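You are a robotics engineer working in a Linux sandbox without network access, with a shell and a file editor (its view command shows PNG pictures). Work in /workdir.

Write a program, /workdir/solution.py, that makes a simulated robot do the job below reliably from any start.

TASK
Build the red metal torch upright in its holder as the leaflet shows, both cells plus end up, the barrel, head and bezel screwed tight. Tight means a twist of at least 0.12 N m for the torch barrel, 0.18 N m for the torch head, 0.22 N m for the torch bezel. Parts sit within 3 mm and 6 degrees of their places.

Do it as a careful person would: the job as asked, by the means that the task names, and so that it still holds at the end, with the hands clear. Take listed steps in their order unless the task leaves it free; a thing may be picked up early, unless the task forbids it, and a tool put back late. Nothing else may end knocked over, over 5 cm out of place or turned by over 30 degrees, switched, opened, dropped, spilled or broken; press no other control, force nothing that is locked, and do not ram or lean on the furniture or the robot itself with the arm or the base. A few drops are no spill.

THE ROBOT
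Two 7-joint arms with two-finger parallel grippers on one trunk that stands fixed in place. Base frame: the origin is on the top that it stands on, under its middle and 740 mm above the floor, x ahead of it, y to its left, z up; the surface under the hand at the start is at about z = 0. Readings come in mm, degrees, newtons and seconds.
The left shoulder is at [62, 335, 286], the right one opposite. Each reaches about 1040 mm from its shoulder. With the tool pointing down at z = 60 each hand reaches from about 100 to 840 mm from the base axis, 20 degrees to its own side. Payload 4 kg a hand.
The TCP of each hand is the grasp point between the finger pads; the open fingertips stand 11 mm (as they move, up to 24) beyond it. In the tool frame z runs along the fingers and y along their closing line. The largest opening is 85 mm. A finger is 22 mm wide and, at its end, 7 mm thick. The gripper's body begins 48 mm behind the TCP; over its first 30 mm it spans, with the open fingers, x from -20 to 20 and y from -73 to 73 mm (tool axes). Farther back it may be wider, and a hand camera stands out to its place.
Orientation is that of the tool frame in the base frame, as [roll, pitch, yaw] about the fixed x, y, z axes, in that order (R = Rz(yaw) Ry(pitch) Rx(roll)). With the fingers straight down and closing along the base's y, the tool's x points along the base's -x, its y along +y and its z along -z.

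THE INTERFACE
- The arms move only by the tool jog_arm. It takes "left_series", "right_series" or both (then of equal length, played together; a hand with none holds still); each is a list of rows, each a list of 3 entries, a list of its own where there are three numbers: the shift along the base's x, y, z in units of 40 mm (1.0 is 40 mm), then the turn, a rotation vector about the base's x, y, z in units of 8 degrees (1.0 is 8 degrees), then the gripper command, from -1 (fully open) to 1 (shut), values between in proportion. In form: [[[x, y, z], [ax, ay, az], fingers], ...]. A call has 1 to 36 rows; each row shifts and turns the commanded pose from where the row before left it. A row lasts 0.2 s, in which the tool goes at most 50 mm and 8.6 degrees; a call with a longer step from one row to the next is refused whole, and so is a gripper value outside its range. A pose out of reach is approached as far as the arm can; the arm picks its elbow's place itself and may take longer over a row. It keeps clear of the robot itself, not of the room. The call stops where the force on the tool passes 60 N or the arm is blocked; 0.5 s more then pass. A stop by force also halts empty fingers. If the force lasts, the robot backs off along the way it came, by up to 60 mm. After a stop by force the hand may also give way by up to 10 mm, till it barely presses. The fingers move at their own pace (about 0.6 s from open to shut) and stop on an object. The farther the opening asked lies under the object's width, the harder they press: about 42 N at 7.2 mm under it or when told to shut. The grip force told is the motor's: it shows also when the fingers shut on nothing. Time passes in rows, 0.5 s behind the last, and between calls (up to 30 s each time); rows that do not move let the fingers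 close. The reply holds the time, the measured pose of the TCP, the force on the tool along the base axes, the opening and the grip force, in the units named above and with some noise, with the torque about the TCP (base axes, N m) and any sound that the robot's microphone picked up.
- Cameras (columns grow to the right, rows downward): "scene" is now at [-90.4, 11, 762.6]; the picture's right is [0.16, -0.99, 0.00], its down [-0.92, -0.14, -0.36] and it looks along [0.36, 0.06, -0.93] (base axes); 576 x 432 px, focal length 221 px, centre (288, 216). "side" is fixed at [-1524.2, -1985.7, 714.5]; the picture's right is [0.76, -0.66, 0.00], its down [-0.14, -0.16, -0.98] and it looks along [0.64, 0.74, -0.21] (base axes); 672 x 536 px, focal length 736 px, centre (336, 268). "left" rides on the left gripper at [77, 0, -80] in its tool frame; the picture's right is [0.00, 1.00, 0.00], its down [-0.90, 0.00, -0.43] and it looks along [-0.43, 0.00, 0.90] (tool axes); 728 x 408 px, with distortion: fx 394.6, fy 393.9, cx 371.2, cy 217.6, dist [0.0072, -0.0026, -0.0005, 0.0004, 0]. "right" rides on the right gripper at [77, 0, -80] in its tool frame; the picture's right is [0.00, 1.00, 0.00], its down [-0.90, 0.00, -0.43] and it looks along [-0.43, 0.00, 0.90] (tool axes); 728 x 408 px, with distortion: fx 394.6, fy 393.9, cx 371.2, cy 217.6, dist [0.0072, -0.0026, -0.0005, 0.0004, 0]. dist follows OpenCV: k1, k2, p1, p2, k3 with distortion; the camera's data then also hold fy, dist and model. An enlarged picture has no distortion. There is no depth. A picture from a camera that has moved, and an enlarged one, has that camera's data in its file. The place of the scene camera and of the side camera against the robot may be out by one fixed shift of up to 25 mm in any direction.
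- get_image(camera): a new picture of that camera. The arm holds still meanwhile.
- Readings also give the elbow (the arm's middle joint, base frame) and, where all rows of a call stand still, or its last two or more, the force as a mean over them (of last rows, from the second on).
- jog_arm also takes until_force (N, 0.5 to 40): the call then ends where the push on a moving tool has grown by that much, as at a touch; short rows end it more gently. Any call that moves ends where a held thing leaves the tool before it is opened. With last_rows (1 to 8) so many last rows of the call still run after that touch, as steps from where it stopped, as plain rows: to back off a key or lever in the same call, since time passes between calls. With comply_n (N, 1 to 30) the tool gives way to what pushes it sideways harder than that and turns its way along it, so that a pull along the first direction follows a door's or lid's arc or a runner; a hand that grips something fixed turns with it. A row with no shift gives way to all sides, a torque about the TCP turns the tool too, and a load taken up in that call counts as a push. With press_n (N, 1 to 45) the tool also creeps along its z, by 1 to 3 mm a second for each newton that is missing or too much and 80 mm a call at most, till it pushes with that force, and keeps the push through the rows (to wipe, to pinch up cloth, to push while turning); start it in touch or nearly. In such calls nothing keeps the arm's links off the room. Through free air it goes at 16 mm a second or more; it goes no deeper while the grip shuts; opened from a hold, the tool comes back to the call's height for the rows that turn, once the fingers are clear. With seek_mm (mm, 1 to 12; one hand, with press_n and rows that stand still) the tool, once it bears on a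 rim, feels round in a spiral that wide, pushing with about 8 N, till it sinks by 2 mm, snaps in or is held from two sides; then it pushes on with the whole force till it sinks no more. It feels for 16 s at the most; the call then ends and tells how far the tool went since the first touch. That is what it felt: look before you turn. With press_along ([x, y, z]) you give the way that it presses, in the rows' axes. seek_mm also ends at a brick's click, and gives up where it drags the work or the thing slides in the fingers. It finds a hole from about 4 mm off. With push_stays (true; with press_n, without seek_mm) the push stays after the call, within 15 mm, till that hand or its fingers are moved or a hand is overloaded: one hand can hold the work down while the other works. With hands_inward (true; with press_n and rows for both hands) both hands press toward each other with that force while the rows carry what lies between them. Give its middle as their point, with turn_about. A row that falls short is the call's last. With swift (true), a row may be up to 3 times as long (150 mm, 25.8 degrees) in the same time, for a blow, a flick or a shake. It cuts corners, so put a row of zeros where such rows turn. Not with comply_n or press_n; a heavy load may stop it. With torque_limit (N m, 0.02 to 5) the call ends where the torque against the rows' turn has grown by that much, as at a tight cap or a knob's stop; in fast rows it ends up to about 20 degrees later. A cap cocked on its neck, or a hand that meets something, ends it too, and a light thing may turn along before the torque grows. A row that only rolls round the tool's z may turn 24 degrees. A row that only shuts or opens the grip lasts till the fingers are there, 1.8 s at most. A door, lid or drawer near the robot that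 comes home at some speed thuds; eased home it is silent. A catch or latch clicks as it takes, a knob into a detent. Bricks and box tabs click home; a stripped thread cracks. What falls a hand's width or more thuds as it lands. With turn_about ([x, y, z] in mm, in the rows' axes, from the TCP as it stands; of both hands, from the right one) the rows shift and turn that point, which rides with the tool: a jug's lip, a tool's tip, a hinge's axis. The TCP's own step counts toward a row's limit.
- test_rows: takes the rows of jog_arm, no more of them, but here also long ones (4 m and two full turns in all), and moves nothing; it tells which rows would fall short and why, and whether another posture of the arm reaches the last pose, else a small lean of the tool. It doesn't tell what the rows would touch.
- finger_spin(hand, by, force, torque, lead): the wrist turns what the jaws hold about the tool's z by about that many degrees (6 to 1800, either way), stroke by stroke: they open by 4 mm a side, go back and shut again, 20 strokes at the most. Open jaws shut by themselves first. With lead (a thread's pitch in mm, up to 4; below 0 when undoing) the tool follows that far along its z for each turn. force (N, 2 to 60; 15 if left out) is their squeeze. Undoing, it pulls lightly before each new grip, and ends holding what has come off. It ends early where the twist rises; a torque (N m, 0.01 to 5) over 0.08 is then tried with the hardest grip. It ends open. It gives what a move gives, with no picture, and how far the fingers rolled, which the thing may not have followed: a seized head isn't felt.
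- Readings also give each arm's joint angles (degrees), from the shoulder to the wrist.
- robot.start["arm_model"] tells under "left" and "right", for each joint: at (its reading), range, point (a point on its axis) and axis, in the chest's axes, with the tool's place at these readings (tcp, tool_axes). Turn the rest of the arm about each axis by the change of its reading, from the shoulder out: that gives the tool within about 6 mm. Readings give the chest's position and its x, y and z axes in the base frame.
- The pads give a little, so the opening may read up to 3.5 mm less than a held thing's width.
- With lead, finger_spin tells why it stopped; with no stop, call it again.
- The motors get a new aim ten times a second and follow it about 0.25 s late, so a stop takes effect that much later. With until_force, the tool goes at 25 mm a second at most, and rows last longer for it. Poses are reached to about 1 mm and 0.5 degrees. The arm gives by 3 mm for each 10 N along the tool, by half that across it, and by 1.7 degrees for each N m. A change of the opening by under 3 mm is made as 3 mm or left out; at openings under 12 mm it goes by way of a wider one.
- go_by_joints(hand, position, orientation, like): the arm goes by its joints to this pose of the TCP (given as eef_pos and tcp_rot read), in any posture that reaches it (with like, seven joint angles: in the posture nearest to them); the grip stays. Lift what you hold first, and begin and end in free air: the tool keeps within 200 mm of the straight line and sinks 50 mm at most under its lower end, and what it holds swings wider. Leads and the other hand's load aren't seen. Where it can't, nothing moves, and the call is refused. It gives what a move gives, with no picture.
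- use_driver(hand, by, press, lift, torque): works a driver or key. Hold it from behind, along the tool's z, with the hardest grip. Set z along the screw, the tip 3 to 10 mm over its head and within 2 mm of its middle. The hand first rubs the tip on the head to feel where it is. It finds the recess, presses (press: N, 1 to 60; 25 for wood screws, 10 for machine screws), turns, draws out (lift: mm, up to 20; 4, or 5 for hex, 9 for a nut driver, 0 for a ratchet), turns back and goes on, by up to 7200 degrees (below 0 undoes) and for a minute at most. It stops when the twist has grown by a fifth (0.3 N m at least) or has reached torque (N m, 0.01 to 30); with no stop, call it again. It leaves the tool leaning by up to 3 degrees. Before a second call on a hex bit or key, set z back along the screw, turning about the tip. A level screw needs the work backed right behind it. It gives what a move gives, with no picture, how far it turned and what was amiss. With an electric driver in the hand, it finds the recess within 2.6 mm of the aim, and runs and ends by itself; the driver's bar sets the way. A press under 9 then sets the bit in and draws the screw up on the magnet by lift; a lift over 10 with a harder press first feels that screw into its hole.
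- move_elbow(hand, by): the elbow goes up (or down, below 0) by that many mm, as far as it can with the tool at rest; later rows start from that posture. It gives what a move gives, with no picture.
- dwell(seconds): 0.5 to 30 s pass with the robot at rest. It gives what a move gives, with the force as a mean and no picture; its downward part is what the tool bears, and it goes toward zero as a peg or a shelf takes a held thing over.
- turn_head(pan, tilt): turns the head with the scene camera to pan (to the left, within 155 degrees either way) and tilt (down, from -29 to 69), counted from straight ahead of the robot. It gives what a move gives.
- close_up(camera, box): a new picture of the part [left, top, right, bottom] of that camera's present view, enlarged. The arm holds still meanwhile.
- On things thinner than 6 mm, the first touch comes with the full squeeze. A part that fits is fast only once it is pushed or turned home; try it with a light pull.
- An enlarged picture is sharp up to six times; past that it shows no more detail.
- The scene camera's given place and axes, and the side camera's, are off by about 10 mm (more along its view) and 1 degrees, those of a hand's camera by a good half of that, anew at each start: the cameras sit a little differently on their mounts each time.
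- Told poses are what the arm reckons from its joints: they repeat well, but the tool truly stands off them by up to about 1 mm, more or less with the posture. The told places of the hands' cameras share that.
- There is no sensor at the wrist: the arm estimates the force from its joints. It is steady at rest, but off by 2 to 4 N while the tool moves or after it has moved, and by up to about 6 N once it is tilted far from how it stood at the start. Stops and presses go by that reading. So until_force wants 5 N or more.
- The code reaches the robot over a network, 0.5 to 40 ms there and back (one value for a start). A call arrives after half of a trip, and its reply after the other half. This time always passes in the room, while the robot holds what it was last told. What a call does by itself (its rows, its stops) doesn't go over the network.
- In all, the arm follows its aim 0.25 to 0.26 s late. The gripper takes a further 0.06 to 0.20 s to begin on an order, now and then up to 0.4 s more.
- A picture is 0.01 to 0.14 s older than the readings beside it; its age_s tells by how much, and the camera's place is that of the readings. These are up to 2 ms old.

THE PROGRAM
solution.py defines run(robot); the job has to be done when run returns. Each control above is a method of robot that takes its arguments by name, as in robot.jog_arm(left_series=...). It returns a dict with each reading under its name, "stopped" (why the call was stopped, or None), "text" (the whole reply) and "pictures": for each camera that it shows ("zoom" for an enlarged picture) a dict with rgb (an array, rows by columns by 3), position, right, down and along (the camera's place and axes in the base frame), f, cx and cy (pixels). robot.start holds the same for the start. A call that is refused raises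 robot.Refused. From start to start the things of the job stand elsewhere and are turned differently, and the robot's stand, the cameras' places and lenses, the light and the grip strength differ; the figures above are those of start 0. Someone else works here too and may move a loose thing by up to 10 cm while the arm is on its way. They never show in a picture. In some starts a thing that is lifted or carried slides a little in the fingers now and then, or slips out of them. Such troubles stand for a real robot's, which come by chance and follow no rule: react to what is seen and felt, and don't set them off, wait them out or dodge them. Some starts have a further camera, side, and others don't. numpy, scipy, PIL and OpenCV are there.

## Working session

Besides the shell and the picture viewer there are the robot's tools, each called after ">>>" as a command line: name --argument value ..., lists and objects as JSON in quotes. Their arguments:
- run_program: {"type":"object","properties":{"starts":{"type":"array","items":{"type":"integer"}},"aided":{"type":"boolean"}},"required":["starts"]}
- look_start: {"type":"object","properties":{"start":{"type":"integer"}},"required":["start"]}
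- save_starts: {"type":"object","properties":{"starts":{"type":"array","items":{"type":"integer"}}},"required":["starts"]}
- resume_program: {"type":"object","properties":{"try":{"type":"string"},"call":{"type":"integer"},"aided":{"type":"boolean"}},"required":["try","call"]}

Start 0 reads:
clock: 0.0
left_eef_pos: [458.1, 41.6, 257.7]
left_tcp_rot: [-180.0, 0.0, 180.0]
left_wrist_force: [-0.1, 0.0, 0.1]
left_ft_torque: [0.0, -0.02, 0.0]
left_grip_width: 85.3
left_grasp_force: 0.0
left_joint angles: [25.7, 28.2, -16.3, 79.8, 8.0, 73.1, 137.6]
left_elbow: [240.1, 250.0, 657.9]
right_eef_pos: [467.9, -276.7, 276.0]
right_tcp_rot: [-180.0, 0.0, 179.9]
right_wrist_force: [0.0, 0.0, 0.0]
right_ft_torque: [-0.01, 0.0, 0.0]
right_grip_width: 85.3
right_grasp_force: 0.2
right_joint angles: [-39.8, 39.5, -83.1, 92.2, 39.5, 83.9, 133.7]
right_elbow: [254.9, -507.0, 613.9]
chest position: [0.0, 0.1, 285.7]
chest axes: [[1.0, -0.0002, 0.0], [0.0002, 1.0, 0.0], [0.0, 0.0, 1.0]]
head pan, tilt: [9.0, 68.8]
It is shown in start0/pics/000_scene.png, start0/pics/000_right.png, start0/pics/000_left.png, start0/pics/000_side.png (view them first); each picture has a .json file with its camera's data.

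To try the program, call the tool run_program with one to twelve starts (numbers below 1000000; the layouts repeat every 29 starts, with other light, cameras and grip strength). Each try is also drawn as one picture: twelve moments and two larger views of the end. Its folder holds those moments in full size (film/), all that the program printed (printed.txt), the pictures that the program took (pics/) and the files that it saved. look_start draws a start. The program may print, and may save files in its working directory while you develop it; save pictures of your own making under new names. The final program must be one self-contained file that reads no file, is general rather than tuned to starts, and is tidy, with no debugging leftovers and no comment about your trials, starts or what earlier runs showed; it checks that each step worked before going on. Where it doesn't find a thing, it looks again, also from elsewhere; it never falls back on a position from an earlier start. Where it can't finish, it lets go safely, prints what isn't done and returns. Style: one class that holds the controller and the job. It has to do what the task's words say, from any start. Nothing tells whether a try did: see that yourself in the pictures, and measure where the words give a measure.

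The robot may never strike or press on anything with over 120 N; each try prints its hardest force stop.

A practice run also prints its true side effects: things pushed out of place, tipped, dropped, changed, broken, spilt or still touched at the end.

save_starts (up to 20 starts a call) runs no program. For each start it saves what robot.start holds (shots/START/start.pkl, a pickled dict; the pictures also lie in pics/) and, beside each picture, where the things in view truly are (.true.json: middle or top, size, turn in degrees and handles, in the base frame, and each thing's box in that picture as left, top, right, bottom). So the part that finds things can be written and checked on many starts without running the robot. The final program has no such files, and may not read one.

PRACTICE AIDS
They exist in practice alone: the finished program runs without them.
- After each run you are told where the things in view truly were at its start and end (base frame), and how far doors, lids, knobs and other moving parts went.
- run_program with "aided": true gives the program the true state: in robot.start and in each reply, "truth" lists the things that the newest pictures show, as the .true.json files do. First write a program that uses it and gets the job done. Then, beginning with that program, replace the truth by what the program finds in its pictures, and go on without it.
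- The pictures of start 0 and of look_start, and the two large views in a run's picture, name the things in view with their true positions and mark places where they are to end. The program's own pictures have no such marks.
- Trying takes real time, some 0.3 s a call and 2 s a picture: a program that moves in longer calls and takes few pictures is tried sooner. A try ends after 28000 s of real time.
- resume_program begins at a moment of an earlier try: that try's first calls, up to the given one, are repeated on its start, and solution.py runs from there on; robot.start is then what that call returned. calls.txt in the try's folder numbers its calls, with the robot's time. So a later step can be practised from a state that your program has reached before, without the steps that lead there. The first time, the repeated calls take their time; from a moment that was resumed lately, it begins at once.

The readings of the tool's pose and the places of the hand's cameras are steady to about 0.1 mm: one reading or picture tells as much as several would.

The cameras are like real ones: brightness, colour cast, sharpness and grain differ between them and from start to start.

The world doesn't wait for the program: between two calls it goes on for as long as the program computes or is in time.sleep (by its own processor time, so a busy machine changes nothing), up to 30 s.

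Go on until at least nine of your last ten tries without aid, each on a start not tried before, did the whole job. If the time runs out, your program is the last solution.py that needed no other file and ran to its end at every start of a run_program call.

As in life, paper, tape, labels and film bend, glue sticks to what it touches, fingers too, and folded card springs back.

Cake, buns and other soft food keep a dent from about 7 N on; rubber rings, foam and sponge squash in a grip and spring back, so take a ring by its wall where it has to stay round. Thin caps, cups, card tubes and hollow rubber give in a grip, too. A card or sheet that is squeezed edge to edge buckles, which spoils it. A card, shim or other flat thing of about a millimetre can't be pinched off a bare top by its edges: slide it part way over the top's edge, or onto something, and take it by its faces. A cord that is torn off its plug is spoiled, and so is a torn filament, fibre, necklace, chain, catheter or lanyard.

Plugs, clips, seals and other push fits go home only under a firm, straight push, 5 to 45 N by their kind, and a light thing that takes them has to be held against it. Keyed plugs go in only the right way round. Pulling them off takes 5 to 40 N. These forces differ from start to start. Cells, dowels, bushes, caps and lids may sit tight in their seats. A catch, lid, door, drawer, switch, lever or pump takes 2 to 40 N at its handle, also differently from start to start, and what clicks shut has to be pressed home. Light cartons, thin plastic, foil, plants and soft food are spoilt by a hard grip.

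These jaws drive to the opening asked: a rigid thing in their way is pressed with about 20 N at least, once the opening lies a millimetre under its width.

```bash
cd /workdir; ls -laR . | head -50; cat start0/pics/*.json; nproc; free -g; python3 -c "import numpy, scipy, cv2, PIL; print(numpy.__version__, scipy.__version__, cv2.__version__, PIL.__version__)"
```

```text
.:
total 16
drwxr-xr-x  4 agent agent 4096 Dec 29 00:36 .
drwxr-xr-x 22 root  root  4096 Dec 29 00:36 ..
drwxr-xr-x  2 agent agent 4096 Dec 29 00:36 pics
drwxr-xr-x  3 agent agent 4096 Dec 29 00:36 start0

./pics:
total 8
drwxr-xr-x 2 agent agent 4096 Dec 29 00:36 .
drwxr-xr-x 4 agent agent 4096 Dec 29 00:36 ..

./start0:
total 12
drwxr-xr-x 3 agent agent 4096 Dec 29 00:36 .
drwxr-xr-x 4 agent agent 4096 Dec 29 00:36 ..
drwxr-xr-x 2 agent agent 4096 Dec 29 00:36 pics

./start0/pics:
total 1608
drwxr-xr-x 2 agent agent   4096 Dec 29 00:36 .
drwxr-xr-x 3 agent agent   4096 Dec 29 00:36 ..
-rw-r--r-- 1 agent agent    272 Jan  1  1970 000_left.json
-rw-r--r-- 1 agent agent 365326 Jan  1  1970 000_left.png
-rw-r--r-- 1 agent agent    274 Jan  1  1970 000_right.json
-rw-r--r-- 1 agent agent 426267 Jan  1  1970 000_right.png
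-rw-r--r-- 1 agent agent    192 Jan  1  1970 000_scene.json
-rw-r--r-- 1 agent agent 353727 Jan  1  1970 000_scene.png
-rw-r--r-- 1 agent agent    199 Jan  1  1970 000_side.json
-rw-r--r-- 1 agent agent 466772 Jan  1  1970 000_side.png
{"position": [380.8, 41.0, 338.1], "right": [0.0011, 1.0, -0.0006], "down": [0.9027, -0.0007, 0.4303], "along": [0.4303, -0.0011, -0.9027], "f": 394.6, "cx": 371.2, "cy": 217.6, "fy": 393.9, "dist": [0.0072, -0.0026, -0.0005, 0.0004, 0], "model": "radial", "age_s": 0.086}{"position": [390.8, -275.7, 356.0], "right": [0.0017, 1.0, -0.0004], "down": [0.9024, -0.0013, 0.4308], "along": [0.4308, -0.0011, -0.9024], "f": 394.6, "cx": 371.2, "cy": 217.6, "fy": 393.9, "dist": [0.0072, -0.0026, -0.0005, 0.0004, 0], "model": "radial", "age_s": 0.103}{"position": [-90.4, 11.0, 762.6], "right": [0.1554, -0.9878, 0.0], "down": [-0.9207, -0.1449, -0.3624], "along": [0.358, 0.0563, -0.932], "f": 221.0, "cx": 288.0, "cy": 216.0, "age_s": 0.091}{"position": [-1524.2, -1985.7, 714.5], "right": [0.7554, -0.6553, 0.0], "down": [-0.1365, -0.1574, -0.9781], "along": [0.6409, 0.7388, -0.2083], "f": 736.3, "cx": 336.0, "cy": 268.0, "age_s": 0.086}2
               total        used        free      shared  buff/cache   available
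Mem:               3           0           3           0           0           3
Swap:              0           0           0
2.3.5 1.16.1 4.12.0 12.3.0
```

View /workdir/start0/pics/000_scene.png

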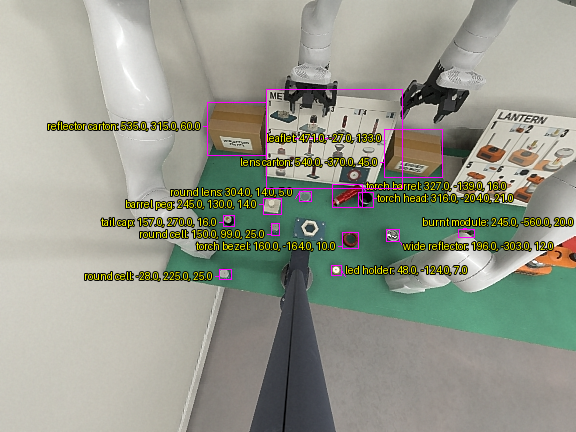

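View /workdir/start0/pics/000_right.png

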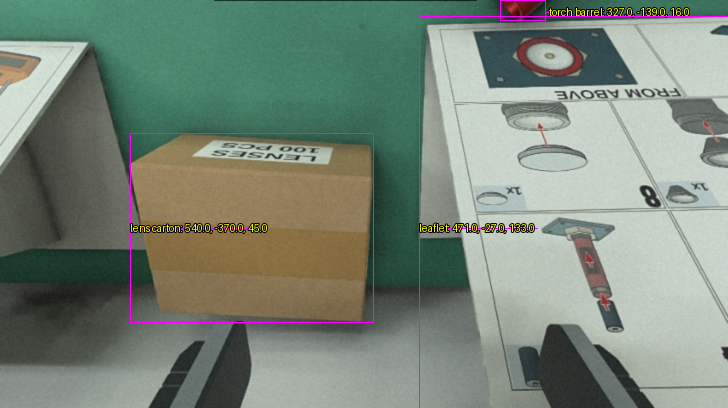

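View /workdir/start0/pics/000_left.png

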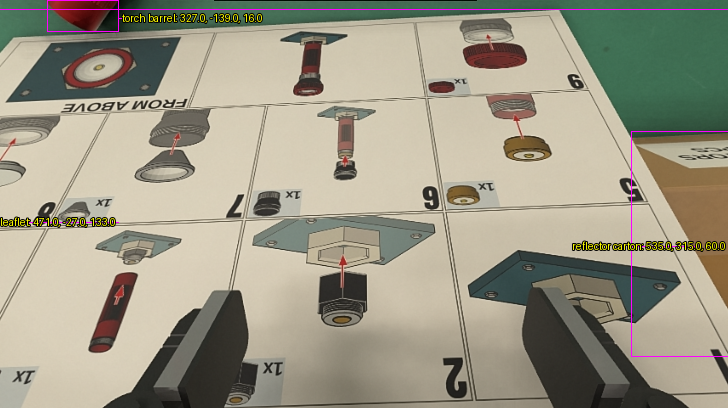

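View /workdir/start0/pics/000_side.png

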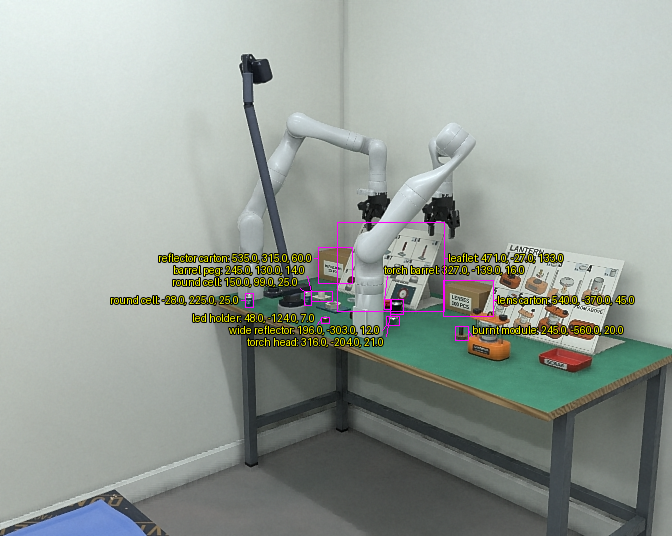

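>>> save_starts --starts '[0,1,2,3,4,5,6,7,8,9,10,11,12,13,14,15,16,17,18,19]'

```text
shots/0: start.pkl, pics/000_scene.true.json, pics/000_right.true.json, pics/000_left.true.json, pics/000_side.true.json
shots/1: start.pkl, pics/000_scene.true.json, pics/000_right.true.json, pics/000_left.true.json, pics/000_side.true.json
shots/2: start.pkl, pics/000_scene.true.json, pics/000_right.true.json, pics/000_left.true.json, pics/000_side.true.json
shots/3: start.pkl, pics/000_scene.true.json, pics/000_right.true.json, pics/000_left.true.json, pics/000_side.true.json
shots/4: start.pkl, pics/000_scene.true.json, pics/000_right.true.json, pics/000_left.true.json, pics/000_side.true.json
shots/5: start.pkl, pics/000_scene.true.json, pics/000_right.true.json, pics/000_left.true.json, pics/000_side.true.json
shots/6: start.pkl, pics/000_scene.true.json, pics/000_right.true.json, pics/000_left.true.json, pics/000_side.true.json
shots/7: start.pkl, pics/000_scene.true.json, pics/000_right.true.json, pics/000_left.true.json, pics/000_side.true.json
shots/8: start.pkl, pics/000_scene.true.json, pics/000_right.true.json, pics/000_left.true.json, pics/000_side.true.json
shots/9: start.pkl, pics/000_scene.true.json, pics/000_right.true.json, pics/000_left.true.json, pics/000_side.true.json
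shots/10: start.pkl, pics/000_scene.true.json, pics/000_right.true.json, pics/000_left.true.json, pics/000_side.true.json
shots/11: start.pkl, pics/000_scene.true.json, pics/000_right.true.json, pics/000_left.true.json, pics/000_side.true.json
shots/12: start.pkl, pics/000_scene.true.json, pics/000_right.true.json, pics/000_left.true.json, pics/000_side.true.json
shots/13: start.pkl, pics/000_scene.true.json, pics/000_right.true.json, pics/000_left.true.json, pics/000_side.true.json
shots/14: start.pkl, pics/000_scene.true.json, pics/000_right.true.json, pics/000_left.true.json, pics/000_side.true.json
shots/15: start.pkl, pics/000_scene.true.json, pics/000_right.true.json, pics/000_left.true.json, pics/000_side.true.json
shots/16: start.pkl, pics/000_scene.true.json, pics/000_right.true.json, pics/000_left.true.json, pics/000_side.true.json
shots/17: start.pkl, pics/000_scene.true.json, pics/000_right.true.json, pics/000_left.true.json, pics/000_side.true.json
shots/18: start.pkl, pics/000_scene.true.json, pics/000_right.true.json, pics/000_left.true.json, pics/000_side.true.json
shots/19: start.pkl, pics/000_scene.true.json, pics/000_right.true.json, pics/000_left.true.json, pics/000_side.true.json
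```

>>> save_starts --starts '[20,21,22,23,24,25,26,27,28]'

```text
shots/20: start.pkl, pics/000_scene.true.json, pics/000_right.true.json, pics/000_left.true.json, pics/000_side.true.json
shots/21: start.pkl, pics/000_scene.true.json, pics/000_right.true.json, pics/000_left.true.json, pics/000_side.true.json
shots/22: start.pkl, pics/000_scene.true.json, pics/000_right.true.json, pics/000_left.true.json, pics/000_side.true.json
shots/23: start.pkl, pics/000_scene.true.json, pics/000_right.true.json, pics/000_left.true.json, pics/000_side.true.json
shots/24: start.pkl, pics/000_scene.true.json, pics/000_right.true.json, pics/000_left.true.json, pics/000_side.true.json
shots/25: start.pkl, pics/000_scene.true.json, pics/000_right.true.json, pics/000_left.true.json, pics/000_side.true.json
shots/26: start.pkl, pics/000_scene.true.json, pics/000_right.true.json, pics/000_left.true.json, pics/000_side.true.json
shots/27: start.pkl, pics/000_scene.true.json, pics/000_right.true.json, pics/000_left.true.json, pics/000_side.true.json
shots/28: start.pkl, pics/000_scene.true.json, pics/000_right.true.json, pics/000_left.true.json, pics/000_side.true.json
```

```bash
cd /workdir; ls shots/0 shots/0/pics; cat shots/0/pics/000_scene.true.json; python3 -c "
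import pickle
s=pickle.load(open('shots/0/start.pkl','rb'))
for k,v in s.items():
    if k=='pictures':
        for c,p in v.items(): print(c,{a:(b if a!='rgb' else b.shape) for a,b in p.items()})
    else: print(k,v)
"
```

```text
shots/0:
pics
start.pkl

shots/0/pics:
000_left.json
000_left.png
000_left.true.json
000_right.json
000_right.png
000_right.true.json
000_scene.json
000_scene.png
000_scene.true.json
000_side.json
000_side.png
000_side.true.json
{"time_s": 0.0, "things": [{"name": "tail cap", "centre": [157.0, 270.0, 16.0], "size": [37.0, 32.0, 31.0], "yaw": 141.0, "tilt": 0, "foot_top_z": [0.0, 31.0], "box": [223, 215, 234, 226]}, {"name": "round cell", "centre": [-28.0, 225.0, 25.0], "size": [26.0, 26.0, 50.0], "yaw": -154.0, "tilt": 0, "foot_top_z": [0.0, 50.0], "box": [219, 269, 231, 279]}, {"name": "round cell", "centre": [150.0, 99.0, 25.0], "size": [26.0, 26.0, 50.0], "yaw": -169.0, "tilt": 0, "foot_top_z": [0.0, 50.0], "box": [271, 223, 279, 235]}, {"name": "led holder", "centre": [48.0, -124.0, 7.0], "size": [29.0, 29.0, 14.0], "yaw": -37.0, "tilt": 0, "foot_top_z": [0.0, 14.0], "box": [331, 265, 341, 275]}, {"name": "wide reflector", "centre": [196.0, -303.0, 12.0], "size": [44.0, 44.0, 23.0], "yaw": -161.0, "tilt": 0, "foot_top_z": [0.0, 23.0], "box": [386, 229, 399, 241]}, {"name": "round lens", "centre": [304.0, 14.0, 5.0], "size": [44.0, 44.0, 10.0], "yaw": -151.0, "tilt": 0, "foot_top_z": [0.0, 10.0], "box": [299, 191, 311, 201]}, {"name": "torch barrel", "centre": [327.0, -139.0, 16.0], "size": [33.0, 33.0, 116.0], "yaw": 133.0, "tilt": 90, "foot_top_z": [0.0, 33.0], "box": [332, 184, 362, 207]}, {"name": "torch head", "centre": [316.0, -204.0, 21.0], "size": [47.0, 47.0, 42.0], "yaw": 102.0, "tilt": 0, "foot_top_z": [0.0, 42.0], "box": [358,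 192, 373, 207]}, {"name": "torch bezel", "centre": [160.0, -164.0, 10.0], "size": [51.0, 51.0, 20.0], "yaw": 109.0, "tilt": 0, "foot_top_z": [0.0, 20.0], "box": [342, 232, 358, 248]}, {"name": "leaflet", "centre": [471.0, -27.0, 133.0], "size": [420.0, 193.0, 265.0], "yaw": -88.0, "tilt": 0, "foot_top_z": [0.0, 265.0], "box": [266, 89, 402, 188]}, {"name": "lens carton", "centre": [540.0, -370.0, 45.0], "size": [170.0, 130.0, 90.0], "yaw": -93.0, "tilt": 0, "foot_top_z": [0.0, 90.0], "box": [384, 129, 442, 177]}, {"name": "barrel peg", "centre": [245.0, 130.0, 14.0], "size": [56.0, 56.0, 28.0], "yaw": -90.0, "tilt": 0, "foot_top_z": [0.0, 28.0], "box": [263, 198, 281, 214]}, {"name": "reflector carton", "centre": [535.0, 315.0, 60.0], "size": [200.0, 140.0, 120.0], "yaw": -88.0, "tilt": 0, "foot_top_z": [0.0, 120.0], "box": [207, 102, 266, 155]}, {"name": "burnt module", "centre": [245.0, -560.0, 20.0], "size": [40.0, 40.0, 40.0], "yaw": -70.0, "tilt": 0, "foot_top_z": [0.0, 40.0], "box": [458, 229, 474, 237]}]}stopped None
text clock: 0.0
left_eef_pos: [458.1, 41.6, 257.7]
left_tcp_rot: [-180.0, 0.0, 180.0]
left_wrist_force: [-0.1, 0.0, 0.1]
left_ft_torque: [0.0, -0.02, 0.0]
left_grip_width: 85.3
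left_grasp_force: 0.0
left_joint angles: [25.7, 28.2, -16.3, 79.8, 8.0, 73.1, 137.6]
left_elbow: [240.1, 250.0, 657.9]
right_eef_pos: [467.9, -276.7, 276.0]
right_tcp_rot: [-180.0, 0.0, 179.9]
right_wrist_force: [0.0, 0.0, 0.0]
right_ft_torque: [-0.01, 0.0, 0.0]
right_grip_width: 85.3
right_grasp_force: 0.2
right_joint angles: [-39.8, 39.5, -83.1, 92.2, 39.5, 83.9, 133.7]
right_elbow: [254.9, -507.0, 613.9]
chest position: [0.0, 0.1, 285.7]
chest axes: [[1.0, -0.0002, 0.0], [0.0002, 1.0, 0.0], [0.0, 0.0, 1.0]]
head pan, tilt: [9.0, 68.8]
clock 0.0
left_eef_pos [458.1, 41.6, 257.7]
left_tcp_rot [-180.0, 0.0, 180.0]
left_wrist_force [-0.1, 0.0, 0.1]
left_ft_torque [0.0, -0.02, 0.0]
left_grip_width 85.3
left_grasp_force 0.0
left_joint angles [25.7, 28.2, -16.3, 79.8, 8.0, 73.1, 137.6]
left_elbow [240.1, 250.0, 657.9]
right_eef_pos [467.9, -276.7, 276.0]
right_tcp_rot [-180.0, 0.0, 179.9]
right_wrist_force [0.0, 0.0, 0.0]
right_ft_torque [-0.01, 0.0, 0.0]
right_grip_width 85.3
right_grasp_force 0.2
right_joint angles [-39.8, 39.5, -83.1, 92.2, 39.5, 83.9, 133.7]
right_elbow [254.9, -507.0, 613.9]
chest position [0.0, 0.1, 285.7]
chest axes [[1.0, -0.0002, 0.0], [0.0002, 1.0, 0.0], [0.0, 0.0, 1.0]]
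head pan, tilt [9.0, 68.8]
scene {'position': array([-90.4,  11. , 762.6]), 'right': array([ 0.1554, -0.9878,  0.    ]), 'down': array([-0.9207, -0.1449, -0.3624]), 'along': array([ 0.358 ,  0.0563, -0.932 ]), 'f': 221.0, 'cx': 288.0, 'cy': 216.0, 'age_s': 0.091, 'rgb': (432, 576, 3)}
right {'position': array([ 390.8, -275.7,  356. ]), 'right': array([ 1.7e-03,  1.0e+00, -4.0e-04]), 'down': array([ 0.9024, -0.0013,  0.4308]), 'along': array([ 0.4308, -0.0011, -0.9024]), 'f': 394.6, 'cx': 371.2, 'cy': 217.6, 'fy': 393.9, 'dist': array([ 0.0072, -0.0026, -0.0005,  0.0004,  0.    ]), 'model': 'radial', 'age_s': 0.103, 'rgb': (408, 728, 3)}
left {'position': array([380.8,  41. , 338.1]), 'right': array([ 1.1e-03,  1.0e+00, -6.0e-04]), 'down': array([ 9.027e-01, -7.000e-04,  4.303e-01]), 'along': array([ 0.4303, -0.0011, -0.9027]), 'f': 394.6, 'cx': 371.2, 'cy': 217.6, 'fy': 393.9, 'dist': array([ 0.0072, -0.0026, -0.0005,  0.0004,  0.    ]), 'model': 'radial', 'age_s': 0.086, 'rgb': (408, 728, 3)}
side {'position': array([-1524.2, -1985.7,   714.5]), 'right': array([ 0.7554, -0.6553,  0.    ]), 'down': array([-0.1365, -0.1574, -0.9781]), 'along': array([ 0.6409,  0.7388, -0.2083]), 'f': 736.3, 'cx': 336.0, 'cy': 268.0, 'age_s': 0.086, 'rgb': (536, 672, 3)}
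arm_model {'left': {'at': [25.68, 28.18, -16.26, 79.8, 7.96, 73.14, 137.6], 'range': [[-175.0, 175.0], [-126.0, 126.0], [-175.0, 175.0], [2.0, 145.0], [-175.0, 175.0], [-117.0, 117.0], [-175.0, 175.0]], 'point': [[60.0, 330.0, -128.3], [62.3, 334.8, 0.0], [154.6, 297.5, 185.5], [240.1, 249.6, 371.8], [383.2, 110.2, 312.2], [458.0, 41.7, 281.4], [457.9, 41.6, 114.0]], 'axis': [[0.0, 0.0, -1.0], [0.4334, 0.9012, 0.0], [0.4255, -0.2047, 0.8815], [0.6386, 0.7581, -0.1322], [0.7064, -0.6456, -0.2901], [0.6747, 0.7381, 0.0002], [0.0001, 0.0002, -1.0]], 'slides': [False, False, False, False, False, False, False], 'tcp': [457.9, 41.6, -28.1], 'tool_axes': [[-1.0, 0.0005, -0.0001], [0.0005, 1.0, 0.0002], [0.0001, 0.0002, -1.0]]}, 'right': {'at': [-39.77, 39.53, -83.11, 92.15, 39.47, 83.91, 133.65], 'range': [[-175.0, 175.0], [-126.0, 126.0], [-175.0, 175.0], [2.0, 145.0], [-175.0, 175.0], [-117.0, 117.0], [-175.0, 175.0]], 'point': [[60.0, -330.0, -128.3], [56.6, -334.1, 0.0], [155.4, -424.7, 162.3], [255.1, -506.6, 328.6], [395.1, -353.1, 310.7], [467.7, -276.9, 299.5], [467.7, -276.7, 132.1]], 'axis': [[0.0, 0.0, 1.0], [0.6397, 0.7686, 0.0], [-0.4892, 0.4072, -0.7713], [-0.5118, 0.5821, 0.6319], [-0.6874, -0.7186, 0.1053], [-0.7227, 0.6912, -0.0003], [-0.0007, -0.0003, 1.0]], 'slides': [False, False, False, False, False, False, False], 'tcp': [467.8, -276.7, -10.0], 'tool_axes': [[-1.0, 0.0013, -0.0007], [0.0013, 1.0, 0.0003], [0.0007, 0.0003, -1.0]]}}
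```

```bash
cd /workdir; python3 -c "
import pickle,json,glob
for i in range(29):
    s=pickle.load(open(f'shots/{i}/start.pkl','rb'))
    th={}
    for f in glob.glob(f'shots/{i}/pics/*.true.json'):
        for t in json.load(open(f))['things']:
            th[(t['name'],tuple(t['centre']))]=t
    print('=====',i, list(s['pictures']), s['left_eef_pos'], s['right_eef_pos'], s['head pan, tilt'], s['pictures']['scene']['position'], s['pictures']['scene']['f'], s['pictures']['left']['f'],s['arm_model']['left']['point'][0],s['chest position'])
    for k,t in sorted(th.items()):
        print('  ',t['name'],t['centre'],t['size'],t['yaw'],t['tilt'],{a:b for a,b in t.items() if a not in ('name','centre','size','yaw','tilt','box','foot_top_z')} or '')
" > all_starts.txt; head -150 all_starts.txt
```

```text
===== 0 ['scene', 'right', 'left', 'side'] [458.1, 41.6, 257.7] [467.9, -276.7, 276.0] [9.0, 68.8] [-90.4  11.  762.6] 221.0 394.6 [60.0, 330.0, -128.3] [0.0, 0.1, 285.7]
   barrel peg [245.0, 130.0, 14.0] [56.0, 56.0, 28.0] -90.0 0 
   burnt module [245.0, -560.0, 20.0] [40.0, 40.0, 40.0] -70.0 0 
   leaflet [471.0, -27.0, 133.0] [420.0, 193.0, 265.0] -88.0 0 
   led holder [48.0, -124.0, 7.0] [29.0, 29.0, 14.0] -37.0 0 
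   lens carton [540.0, -370.0, 45.0] [170.0, 130.0, 90.0] -93.0 0 
   reflector carton [535.0, 315.0, 60.0] [200.0, 140.0, 120.0] -88.0 0 
   round cell [-28.0, 225.0, 25.0] [26.0, 26.0, 50.0] -154.0 0 
   round cell [150.0, 99.0, 25.0] [26.0, 26.0, 50.0] -169.0 0 
   round lens [304.0, 14.0, 5.0] [44.0, 44.0, 10.0] -151.0 0 
   tail cap [157.0, 270.0, 16.0] [37.0, 32.0, 31.0] 141.0 0 
   torch barrel [327.0, -139.0, 16.0] [33.0, 33.0, 116.0] 133.0 90 
   torch bezel [160.0, -164.0, 10.0] [51.0, 51.0, 20.0] 109.0 0 
   torch head [316.0, -204.0, 21.0] [47.0, 47.0, 42.0] 102.0 0 
   wide reflector [196.0, -303.0, 12.0] [44.0, 44.0, 23.0] -161.0 0 
===== 1 ['scene', 'right', 'left', 'side'] [434.1, 152.2, 311.1] [428.7, -166.9, 249.4] [-10.2, 68.2] [-89.7 -12.7 763.2] 255.3 394.6 [60.0, 330.0, -128.3] [0.0, -0.1, 285.9]
   barrel peg [195.0, 130.0, 14.0] [56.0, 56.0, 28.0] -90.0 0 
   leaflet [448.0, -44.0, 133.0] [420.0, 193.0, 265.0] -89.0 0 
   led holder [12.0, -144.0, 7.0] [29.0, 29.0, 14.0] -37.0 0 
   lens carton [490.0, -370.0, 45.0] [170.0, 130.0, 90.0] -93.0 0 
   reflector carton [485.0, 315.0, 60.0] [200.0, 140.0, 120.0] -88.0 0 
   round cell [10.0, 176.0, 25.0] [26.0, 26.0, 50.0] -65.0 0 
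   round cell [240.0, 251.0, 25.0] [26.0, 26.0, 50.0] 19.0 0 
   round lens [130.0, -202.0, 5.0] [44.0, 44.0, 10.0] 112.0 0 
   tail cap [91.0, 189.0, 16.0] [37.0, 32.0, 31.0] -10.0 0 
   torch barrel [300.0, 26.0, 16.0] [33.0, 33.0, 116.0] -104.0 90 
   torch bezel [247.0, -326.0, 10.0] [51.0, 51.0, 20.0] -83.0 0 
   torch head [205.0, -91.0, 21.0] [47.0, 47.0, 42.0] -152.0 0 
   wide reflector [263.0, -196.0, 12.0] [44.0, 44.0, 23.0] -123.0 0 
===== 2 ['scene', 'right', 'left', 'side'] [420.9, 344.2, 324.7] [376.0, 15.6, 260.1] [-13.0, 70.1] [-94.1 -15.2 760.9] 236.6 394.6 [60.0, 330.0, -128.3] [-0.0, 0.0, 285.8]
   barrel peg [290.0, 104.0, 14.0] [56.0, 56.0, 28.0] -108.0 0 
   leaflet [504.0, -33.0, 133.0] [420.0, 193.0, 265.0] -92.0 0 
   led holder [161.0, -281.0, 7.0] [29.0, 29.0, 14.0] -92.0 0 
   reflector carton [535.0, 315.0, 60.0] [200.0, 140.0, 120.0] -88.0 0 
   round cell [46.0, 223.0, 25.0] [26.0, 26.0, 50.0] -115.0 0 
   round cell [293.0, 229.0, 25.0] [26.0, 26.0, 50.0] 111.0 0 
   round lens [216.0, -124.0, 5.0] [44.0, 44.0, 10.0] -12.0 0 
   tail cap [119.0, 163.0, 16.0] [37.0, 32.0, 31.0] 127.0 0 
   torch barrel [272.0, 18.0, 16.0] [33.0, 33.0, 116.0] 78.0 90 
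   torch bezel [289.0, -28.0, 10.0] [51.0, 51.0, 20.0] -118.0 0 
   torch head [287.0, -341.0, 21.0] [47.0, 47.0, 42.0] 14.0 0 
   wide reflector [194.0, 71.0, 12.0] [44.0, 44.0, 23.0] 4.0 0 
===== 3 ['scene', 'right', 'left', 'side'] [435.9, 146.4, 273.3] [503.9, -203.7, 292.0] [11.1, 68.8] [-90.9  13.6 762.6] 247.5 394.6 [60.0, 330.0, -128.3] [0.1, -0.0, 285.7]
   barrel peg [160.0, 102.0, 14.0] [56.0, 56.0, 28.0] -112.0 0 
   leaflet [467.0, -14.0, 133.0] [420.0, 193.0, 265.0] -90.0 0 
   led holder [139.0, -113.0, 7.0] [29.0, 29.0, 14.0] 178.0 0 
   lens carton [540.0, -370.0, 45.0] [170.0, 130.0, 90.0] -93.0 0 
   reflector carton [535.0, 315.0, 60.0] [200.0, 140.0, 120.0] -88.0 0 
   round cell [189.0, 254.0, 25.0] [26.0, 26.0, 50.0] 74.0 0 
   round cell [250.0, 229.0, 25.0] [26.0, 26.0, 50.0] 103.0 0 
   round lens [13.0, -182.0, 5.0] [44.0, 44.0, 10.0] -101.0 0 
   tail cap [80.0, -142.0, 16.0] [37.0, 32.0, 31.0] 57.0 0 
   torch barrel [160.0, 102.0, 66.0] [33.0, 33.0, 116.0] -112.0 0 
   torch bezel [272.0, 17.0, 10.0] [51.0, 51.0, 20.0] -53.0 0 
   torch head [357.0, -278.0, 21.0] [47.0, 47.0, 42.0] -152.0 0 
   wide reflector [300.0, -182.0, 12.0] [44.0, 44.0, 23.0] -171.0 0 
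===== 4 ['scene', 'right', 'left', 'side'] [463.3, 422.6, 309.0] [375.1, -29.7, 283.3] [-0.6, 66.2] [-84.7  -0.8 765.8] 225.1 394.6 [60.0, 330.0, -128.3] [0.0, -0.1, 285.7]
   barrel peg [196.0, 192.0, 14.0] [56.0, 56.0, 28.0] -67.0 0 
   leaflet [453.0, 17.0, 133.0] [420.0, 193.0, 265.0] -89.0 0 
   led holder [-39.0, -233.0, 7.0] [29.0, 29.0, 14.0] -169.0 0 
   lens carton [490.0, -320.0, 45.0] [170.0, 130.0, 90.0] -93.0 0 
   reflector carton [485.0, 365.0, 60.0] [200.0, 140.0, 120.0] -88.0 0 
   round cell [52.0, 131.0, 25.0] [26.0, 26.0, 50.0] -60.0 0 
   round cell [245.0, 275.0, 25.0] [26.0, 26.0, 50.0] -6.0 0 
   round lens [300.0, -219.0, 5.0] [44.0, 44.0, 10.0] 14.0 0 
   tail cap [209.0, 331.0, 16.0] [37.0, 32.0, 31.0] -39.0 0 
   torch barrel [265.0, 162.0, 16.0] [33.0, 33.0, 116.0] -96.0 90 
   torch bezel [216.0, -20.0, 10.0] [51.0, 51.0, 20.0] 5.0 0 
   torch head [226.0, 85.0, 21.0] [47.0, 47.0, 42.0] 23.0 0 
   wide reflector [222.0, -237.0, 12.0] [44.0, 44.0, 23.0] 35.0 0 
===== 5 ['scene', 'right', 'left', 'side'] [375.3, -26.5, 270.7] [496.9, -564.9, 258.1] [-12.8, 68.8] [-91.3 -15.7 762.6] 289.1 394.6 [60.0, 330.0, -128.3] [-0.0, -0.0, 285.8]
   barrel peg [245.0, 130.0, 14.0] [56.0, 56.0, 28.0] -90.0 0 
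   burnt module [245.0, -560.0, 20.0] [40.0, 40.0, 40.0] -70.0 0 
   lantern hood [175.0, -720.0, 120.0] [122.0, 58.0, 31.0] -90.0 0 
   leaflet [490.0, -44.0, 133.0] [420.0, 193.0, 265.0] -93.0 0 
   leaflet [494.0, -720.0, 133.0] [420.0, 193.0, 265.0] -90.0 0 
   led holder [99.0, 46.0, 7.0] [29.0, 29.0, 14.0] 49.0 0 
   lens carton [540.0, -370.0, 45.0] [170.0, 130.0, 90.0] -93.0 0 
   round cell [115.0, 131.0, 25.0] [26.0, 26.0, 50.0] -61.0 0 
   round cell [185.0, 274.0, 25.0] [26.0, 26.0, 50.0] 62.0 0 
   round lens [159.0, -303.0, 5.0] [44.0, 44.0, 10.0] -14.0 0 
   tail cap [58.0, -78.0, 16.0] [37.0, 32.0, 31.0] -3.0 0 
   thumb nut [175.0, -673.0, 123.0] [24.0, 24.0, 15.0] -90.0 0 
   torch barrel [292.0, -156.0, 16.0] [33.0, 33.0, 116.0] 123.0 90 
   torch bezel [289.0, -338.0, 10.0] [51.0, 51.0, 20.0] -93.0 0 
   torch head [297.0, -238.0, 21.0] [47.0, 47.0, 42.0] -8.0 0 
   wide reflector [76.0, -222.0, 12.0] [44.0, 44.0, 23.0] -100.0 0 
===== 6 ['scene', 'right', 'left', 'side'] [285.3, 360.5, 344.0] [373.8, 46.4, 348.8] [11.6, 70.1] [-93.6  13.7 761. ] 220.9 394.6 [60.0, 330.0, -128.3] [-0.0, 0.0, 285.7]
   barrel peg [245.0, 230.0, 14.0] [56.0, 56.0, 28.0] -90.0 0 
   leaflet [497.0, 70.0, 133.0] [420.0, 193.0, 265.0] -89.0 0 
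   led holder [-1.0, -124.0, 7.0] [29.0, 29.0, 14.0] 53.0 0 
   reflector carton [535.0, 415.0, 60.0] [200.0, 140.0, 120.0] -88.0 0 
   round cell [59.0, 232.0, 25.0] [26.0, 26.0, 50.0] -15.0 0 
   round cell [146.0, 378.0, 25.0] [26.0, 26.0, 50.0] -121.0 0 
   round lens [307.0, -108.0, 5.0] [44.0, 44.0, 10.0] -157.0 0 
   tail cap [120.0, 165.0, 16.0] [37.0, 32.0, 31.0] -69.0 0 
   torch barrel [330.0, 224.0, 16.0] [33.0, 33.0, 116.0] -117.0 90 
   torch bezel [268.0, -23.0, 10.0] [51.0, 51.0, 20.0] 60.0 0 
   torch head [321.0, 72.0, 21.0] [47.0, 47.0, 42.0] 123.0 0 
   wide reflector [137.0, -198.0, 12.0] [44.0, 44.0, 23.0] 167.0 0 
===== 7 ['scene', 'right', 'left', 'side'] [278.4, 365.7, 308.4] [372.2, 51.8, 331.8] [15.8, 62.1] [-80.2  22.6 771.5] 238.7 394.6 [60.0, 330.0, -128.3] [0.1, -0.0, 285.9]
   barrel peg [245.0, 230.0, 14.0] [56.0, 56.0, 28.0] -90.0 0 
   leaflet [509.0, 66.0, 133.0] [420.0, 193.0, 265.0] -87.0 0 
   led holder [52.0, 80.0, 7.0] [29.0, 29.0, 14.0] 154.0 0 
   reflector carton [535.0, 415.0, 60.0] [200.0, 140.0, 120.0] -88.0 0 
   round cell [135.0, 233.0, 25.0] [26.0, 26.0, 50.0] -115.0 0 
   round cell [238.0, 326.0, 25.0] [26.0, 26.0, 50.0] 47.0 0 
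   round lens [371.0, -249.0, 5.0] [44.0, 44.0, 10.0] -83.0 0 
   tail cap [353.0, 213.0, 16.0] [37.0, 32.0, 31.0] 31.0 0 
   torch barrel [185.0, 405.0, 16.0] [33.0, 33.0, 116.0] -155.0 90 
   torch bezel [260.0, 30.0, 10.0] [51.0, 51.0, 20.0] 144.0 0 
   torch head [277.0, -148.0, 21.0] [47.0, 47.0, 42.0] 42.0 0 
   wide reflector [291.0, -248.0, 12.0] [44.0, 44.0, 23.0] 132.0 0 
===== 8 ['scene', 'right', 'left', 'side'] [464.6, 591.8, 265.0] [372.3, 55.3, 323.5] [55.6, 58.6] [-109.6   73.5  776.8] 280.8 394.6 [60.0, 330.0, -128.3] [0.1, -0.1, 285.9]
   barrel peg [245.0, 530.0, 14.0] [56.0, 56.0, 28.0] -90.0 0 
   burnt module [245.0, -160.0, 20.0] [40.0, 40.0, 40.0] -70.0 0 
   leaflet [481.0, 357.0, 133.0] [420.0, 193.0, 265.0] -80.0 0 
   led holder [55.0, 231.0, 7.0] [29.0, 29.0, 14.0] 172.0 0 
   lens carton [540.0, 30.0, 45.0] [170.0, 130.0, 90.0] -93.0 0 
   reflector carton [535.0, 715.0, 60.0] [200.0, 140.0, 120.0] -88.0 0 
   round cell [29.0, 619.0, 25.0] [26.0, 26.0, 50.0] 24.0 0 
   round cell [284.0, 433.0, 25.0] [26.0, 26.0, 50.0] 63.0 0 
   round lens [153.0, 255.0, 5.0] [44.0, 44.0, 10.0] -1.0 0 
   tail cap [288.0, 632.0, 16.0] [37.0, 32.0, 31.0] 35.0 0 
   torch barrel [332.0, 296.0, 16.0] [33.0, 33.0, 116.0] 40.0 90 
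   torch bezel [246.0, 126.0, 10.0] [51.0, 51.0, 20.0] 123.0 0 
   torch head [253.0, 242.0, 21.0] [47.0, 47.0, 42.0] -117.0 0 
   wide reflector [63.0, 122.0, 12.0] [44.0, 44.0, 23.0] 23.0 0 
===== 9 ['scene', 'right', 'left', 'side'] [493.8, 344.7, 347.3] [456.5, -50.0, 250.2] [19.2, 68.4] [-92.9  23.4 763. ] 248.9 394.6 [60.0, 330.0, -128.3] [0.2, 0.0, 285.9]
   barrel peg [245.0, 130.0, 14.0] [56.0, 56.0, 28.0] -90.0 0 
   leaflet [492.0, -43.0, 133.0] [420.0, 193.0, 265.0] -92.0 0 
   led holder [67.0, -210.0, 7.0] [29.0, 29.0, 14.0] 50.0 0 
   lens carton [540.0, -370.0, 45.0] [170.0, 130.0, 90.0] -93.0 0 
   reflector carton [535.0, 315.0, 60.0] [200.0, 140.0, 120.0] -88.0 0 
   round cell [21.0, 101.0, 25.0] [26.0, 26.0, 50.0] -99.0 0 
   round cell [111.0, 195.0, 25.0] [26.0, 26.0, 50.0] -81.0 0 
   round lens [340.0, -226.0, 5.0] [44.0, 44.0, 10.0] -134.0 0 
   tail cap [98.0, 124.0, 16.0] [37.0, 32.0, 31.0] -122.0 0 
   torch barrel [277.0, 245.0, 16.0] [33.0, 33.0, 116.0] -36.0 90 
   torch bezel [264.0, -182.0, 10.0] [51.0, 51.0, 20.0] -83.0 0 
   torch head [336.0, 132.0, 21.0] [47.0, 47.0, 42.0] 150.0 0 
   wide reflector [264.0, -30.0, 12.0] [44.0, 44.0, 23.0] -73.0 0 
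===== 10 ['scene', 'right', 'left', 'side'] [540.0, 61.1, 294.3] [464.1, -426.6, 259.3] [-1.9, 62.7] [-78.2  -2.7 770.6] 226.5 394.6 [60.0, 330.0, -128.3] [-0.0, -0.1, 285.8]
   barrel peg [245.0, 130.0, 14.0] [56.0, 56.0, 28.0] -90.0 0 
   burnt module [245.0, -560.0, 20.0] [40.0, 40.0, 40.0] -70.0 0 
   leaflet [494.0, -720.0, 133.0] [420.0, 193.0, 265.0] -90.0 0 
   leaflet [518.0, -25.0, 133.0] [420.0, 193.0, 265.0] -90.0 0 
   led holder [93.0, 65.0, 7.0] [29.0, 29.0, 14.0] 116.0 0 
   lens carton [540.0, -370.0, 45.0] [170.0, 130.0, 90.0] -93.0 0 
   reflector carton [535.0, 315.0, 60.0] [200.0, 140.0, 120.0] -88.0 0 
```

```bash
cd /workdir; python3 - <<'E'
import pickle,json,glob,collections
al=collections.defaultdict(list)
for i in range(29):
    s=pickle.load(open(f'shots/{i}/start.pkl','rb'))
    th={}
    for f in glob.glob(f'shots/{i}/pics/*.true.json'):
        for t in json.load(open(f))['things']:
            th[(t['name'],tuple(t['centre']))]=t
    short={'barrel peg':'peg','led holder':'led','round cell':'c','round lens':'lens','tail cap':'cap','torch barrel':'bar','torch bezel':'bez','torch head':'head','wide reflector':'ref','leaflet':'LF'}
    print(i,len(s['pictures']),' '.join(f"{short[t['name']]}({t['centre'][0]:.0f},{t['centre'][1]:.0f}{'' if t['tilt']==0 else ',t%d,y%d'%(t['tilt'],t['yaw'])})" for k,t in sorted(th.items()) if t['name'] in short))
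    for k,t in th.items(): al[t['name']].append((tuple(t['size']),t['tilt'],t['centre'][2]))
for k,v in al.items(): print(k,collections.Counter(v))
E
python3 - <<'E'
from PIL import Image
for b in range(3):
    im=Image.new('RGB',(576*3,432*3))
    for j in range(9):
        i=b*9+j+1
        im.paste(Image.open(f'/workdir/shots/{i}/pics/000_scene.png'),((j%3)*576,(j//3)*432))
    im.save(f'/tmp/m{b}.png')
E
```

```text
0 4 peg(245,130) LF(471,-27) led(48,-124) c(-28,225) c(150,99) lens(304,14) cap(157,270) bar(327,-139,t90,y133) bez(160,-164) head(316,-204) ref(196,-303)
1 4 peg(195,130) LF(448,-44) led(12,-144) c(10,176) c(240,251) lens(130,-202) cap(91,189) bar(300,26,t90,y-104) bez(247,-326) head(205,-91) ref(263,-196)
2 4 peg(290,104) LF(504,-33) led(161,-281) c(46,223) c(293,229) lens(216,-124) cap(119,163) bar(272,18,t90,y78) bez(289,-28) head(287,-341) ref(194,71)
3 4 peg(160,102) LF(467,-14) led(139,-113) c(189,254) c(250,229) lens(13,-182) cap(80,-142) bar(160,102) bez(272,17) head(357,-278) ref(300,-182)
4 4 peg(196,192) LF(453,17) led(-39,-233) c(52,131) c(245,275) lens(300,-219) cap(209,331) bar(265,162,t90,y-96) bez(216,-20) head(226,85) ref(222,-237)
5 4 peg(245,130) LF(490,-44) LF(494,-720) led(99,46) c(115,131) c(185,274) lens(159,-303) cap(58,-78) bar(292,-156,t90,y123) bez(289,-338) head(297,-238) ref(76,-222)
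6 4 peg(245,230) LF(497,70) led(-1,-124) c(59,232) c(146,378) lens(307,-108) cap(120,165) bar(330,224,t90,y-117) bez(268,-23) head(321,72) ref(137,-198)
7 4 peg(245,230) LF(509,66) led(52,80) c(135,233) c(238,326) lens(371,-249) cap(353,213) bar(185,405,t90,y-155) bez(260,30) head(277,-148) ref(291,-248)
8 4 peg(245,530) LF(481,357) led(55,231) c(29,619) c(284,433) lens(153,255) cap(288,632) bar(332,296,t90,y40) bez(246,126) head(253,242) ref(63,122)
9 4 peg(245,130) LF(492,-43) led(67,-210) c(21,101) c(111,195) lens(340,-226) cap(98,124) bar(277,245,t90,y-36) bez(264,-182) head(336,132) ref(264,-30)
10 4 peg(245,130) LF(494,-720) LF(518,-25) led(93,65) c(125,163) c(315,120) lens(319,-168) cap(178,-149) bar(118,-134,t90,y-158) bez(229,-266) head(284,35) ref(281,-65)
11 4 peg(259,123) LF(506,-41) led(87,-87) c(43,239) c(110,159) lens(293,-192) cap(75,60) bar(391,99,t90,y163) bez(226,-312) head(261,15) ref(343,-71)
12 4 peg(245,530) LF(458,377) LF(494,-320) led(40,104) c(117,660) c(210,663) lens(130,204) cap(47,639) bar(264,196,t90,y164) bez(221,35) head(294,400) ref(158,120)
13 4 peg(245,130) LF(497,-53) led(16,-219) c(129,195) c(272,53) lens(280,-69) cap(14,229) bar(250,235,t90,y154) bez(289,-351) head(224,-200) ref(146,-163)
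14 4 peg(105,-480) led(302,-167) c(197,-596) c(277,-528) lens(133,38) cap(314,-314) bar(23,-190,t90,y-78) bez(115,-120) head(188,-438) ref(205,-187)
15 4 peg(254,131) LF(494,4) led(90,-26) c(70,207) c(284,203) lens(209,-291) cap(302,2) bar(193,104,t95,y91) bez(207,-125) head(324,-80) ref(18,-127)
16 4 peg(245,130) LF(502,-43) led(-8,-201) c(3,85) c(178,225) lens(98,-90) cap(356,-47) bar(111,200,t90,y48) bez(186,-153) head(322,-310) ref(334,-123)
17 4 LF(494,-120) led(55,433) c(91,759) c(173,719) lens(166,201) cap(190,381) bar(312,544,t90,y-136) bez(318,446) head(324,736) ref(47,596)
18 4 peg(245,130) LF(463,-47) led(93,37) c(86,232) c(120,172) lens(98,-99) cap(206,-116) bar(290,227,t90,y-61) bez(305,-184) head(294,-19) ref(274,-366)
19 4 peg(246,130) LF(509,-17) led(77,-228) c(130,118) c(243,261) lens(158,-338) cap(89,-148) bar(213,76,t90,y21) bez(294,-268) head(323,-148) ref(275,-27)
20 4 peg(195,180) LF(444,-670) LF(466,16) led(84,130) c(59,185) c(236,47) lens(-59,-122) cap(43,-99) bar(334,-102,t90,y89) bez(280,-245) head(-6,-254) ref(299,-30)
21 4 peg(142,-119) led(246,294) c(62,-87) c(238,-117) lens(206,375) cap(128,150) bar(138,-74,t96,y86) bez(35,96) head(149,232) ref(217,53)
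22 4 peg(245,130) LF(494,-720) LF(503,-47) led(41,-180) c(112,131) c(140,245) lens(279,-4) cap(106,-160) bar(312,-159,t90,y-55) bez(206,-148) head(328,144) ref(173,-223)
23 4 peg(105,-480) led(337,-286) c(159,-542) c(264,-464) lens(252,-163) cap(156,-627) bar(38,-189,t90,y-63) bez(196,26) head(133,-126) ref(310,-82)
24 4 peg(245,230) LF(472,54) led(75,-97) c(121,270) c(282,295) lens(131,-194) cap(205,407) bar(270,364,t90,y-172) bez(305,-2) head(147,-64) ref(21,-165)
25 4 peg(245,180) LF(500,14) led(-6,-99) c(43,176) c(337,124) lens(341,29) cap(169,184) bar(194,-51,t90,y-93) bez(326,-123) head(274,29) ref(107,-124)
26 4 peg(245,530) LF(494,-320) LF(494,380) led(61,453) c(65,589) c(179,597) lens(289,344) cap(30,661) bar(295,428,t90,y156) bez(312,175) head(325,516) ref(153,54)
27 4 peg(245,430) LF(514,266) led(25,137) c(8,440) c(280,494) lens(222,54) cap(70,550) bar(314,147,t90,y56) bez(312,86) head(337,377) ref(45,196)
28 4 peg(206,225) LF(488,76) led(108,154) c(63,236) c(285,197) lens(293,-44) cap(171,428) bar(198,366,t90,y-93) bez(198,-116) head(319,34) ref(144,-213)
tail cap Counter({((37.0, 32.0, 31.0), 0, 16.0): 29})
round cell Counter({((26.0, 26.0, 50.0), 0, 25.0): 58})
led holder Counter({((29.0, 29.0, 14.0), 0, 7.0): 29})
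wide reflector Counter({((44.0, 44.0, 23.0), 0, 12.0): 29})
round lens Counter({((44.0, 44.0, 10.0), 0, 5.0): 29})
torch barrel Counter({((33.0, 33.0, 116.0), 90, 16.0): 26, ((33.0, 33.0, 116.0), 0, 66.0): 1, ((33.0, 33.0, 116.0), 95, 20.0): 1, ((33.0, 33.0, 116.0), 96, 21.0): 1})
torch head Counter({((47.0, 47.0, 42.0), 0, 21.0): 29})
torch bezel Counter({((51.0, 51.0, 20.0), 0, 10.0): 29})
leaflet Counter({((420.0, 193.0, 265.0), 0, 133.0): 32})
lens carton Counter({((170.0, 130.0, 90.0), 0, 45.0): 23})
barrel peg Counter({((56.0, 56.0, 28.0), 0, 14.0): 28})
reflector carton Counter({((200.0, 140.0, 120.0), 0, 60.0): 24})
burnt module Counter({((40.0, 40.0, 40.0), 0, 20.0): 11})
thumb nut Counter({((24.0, 24.0, 15.0), 0, 123.0): 7})
lantern hood Counter({((122.0, 58.0, 31.0), 0, 120.0): 2})
lantern globe Counter({((57.0, 57.0, 64.0), 0, 78.0): 1})
cone reflector Counter({((46.0, 44.0, 16.0), 0, 71.0): 1})
```

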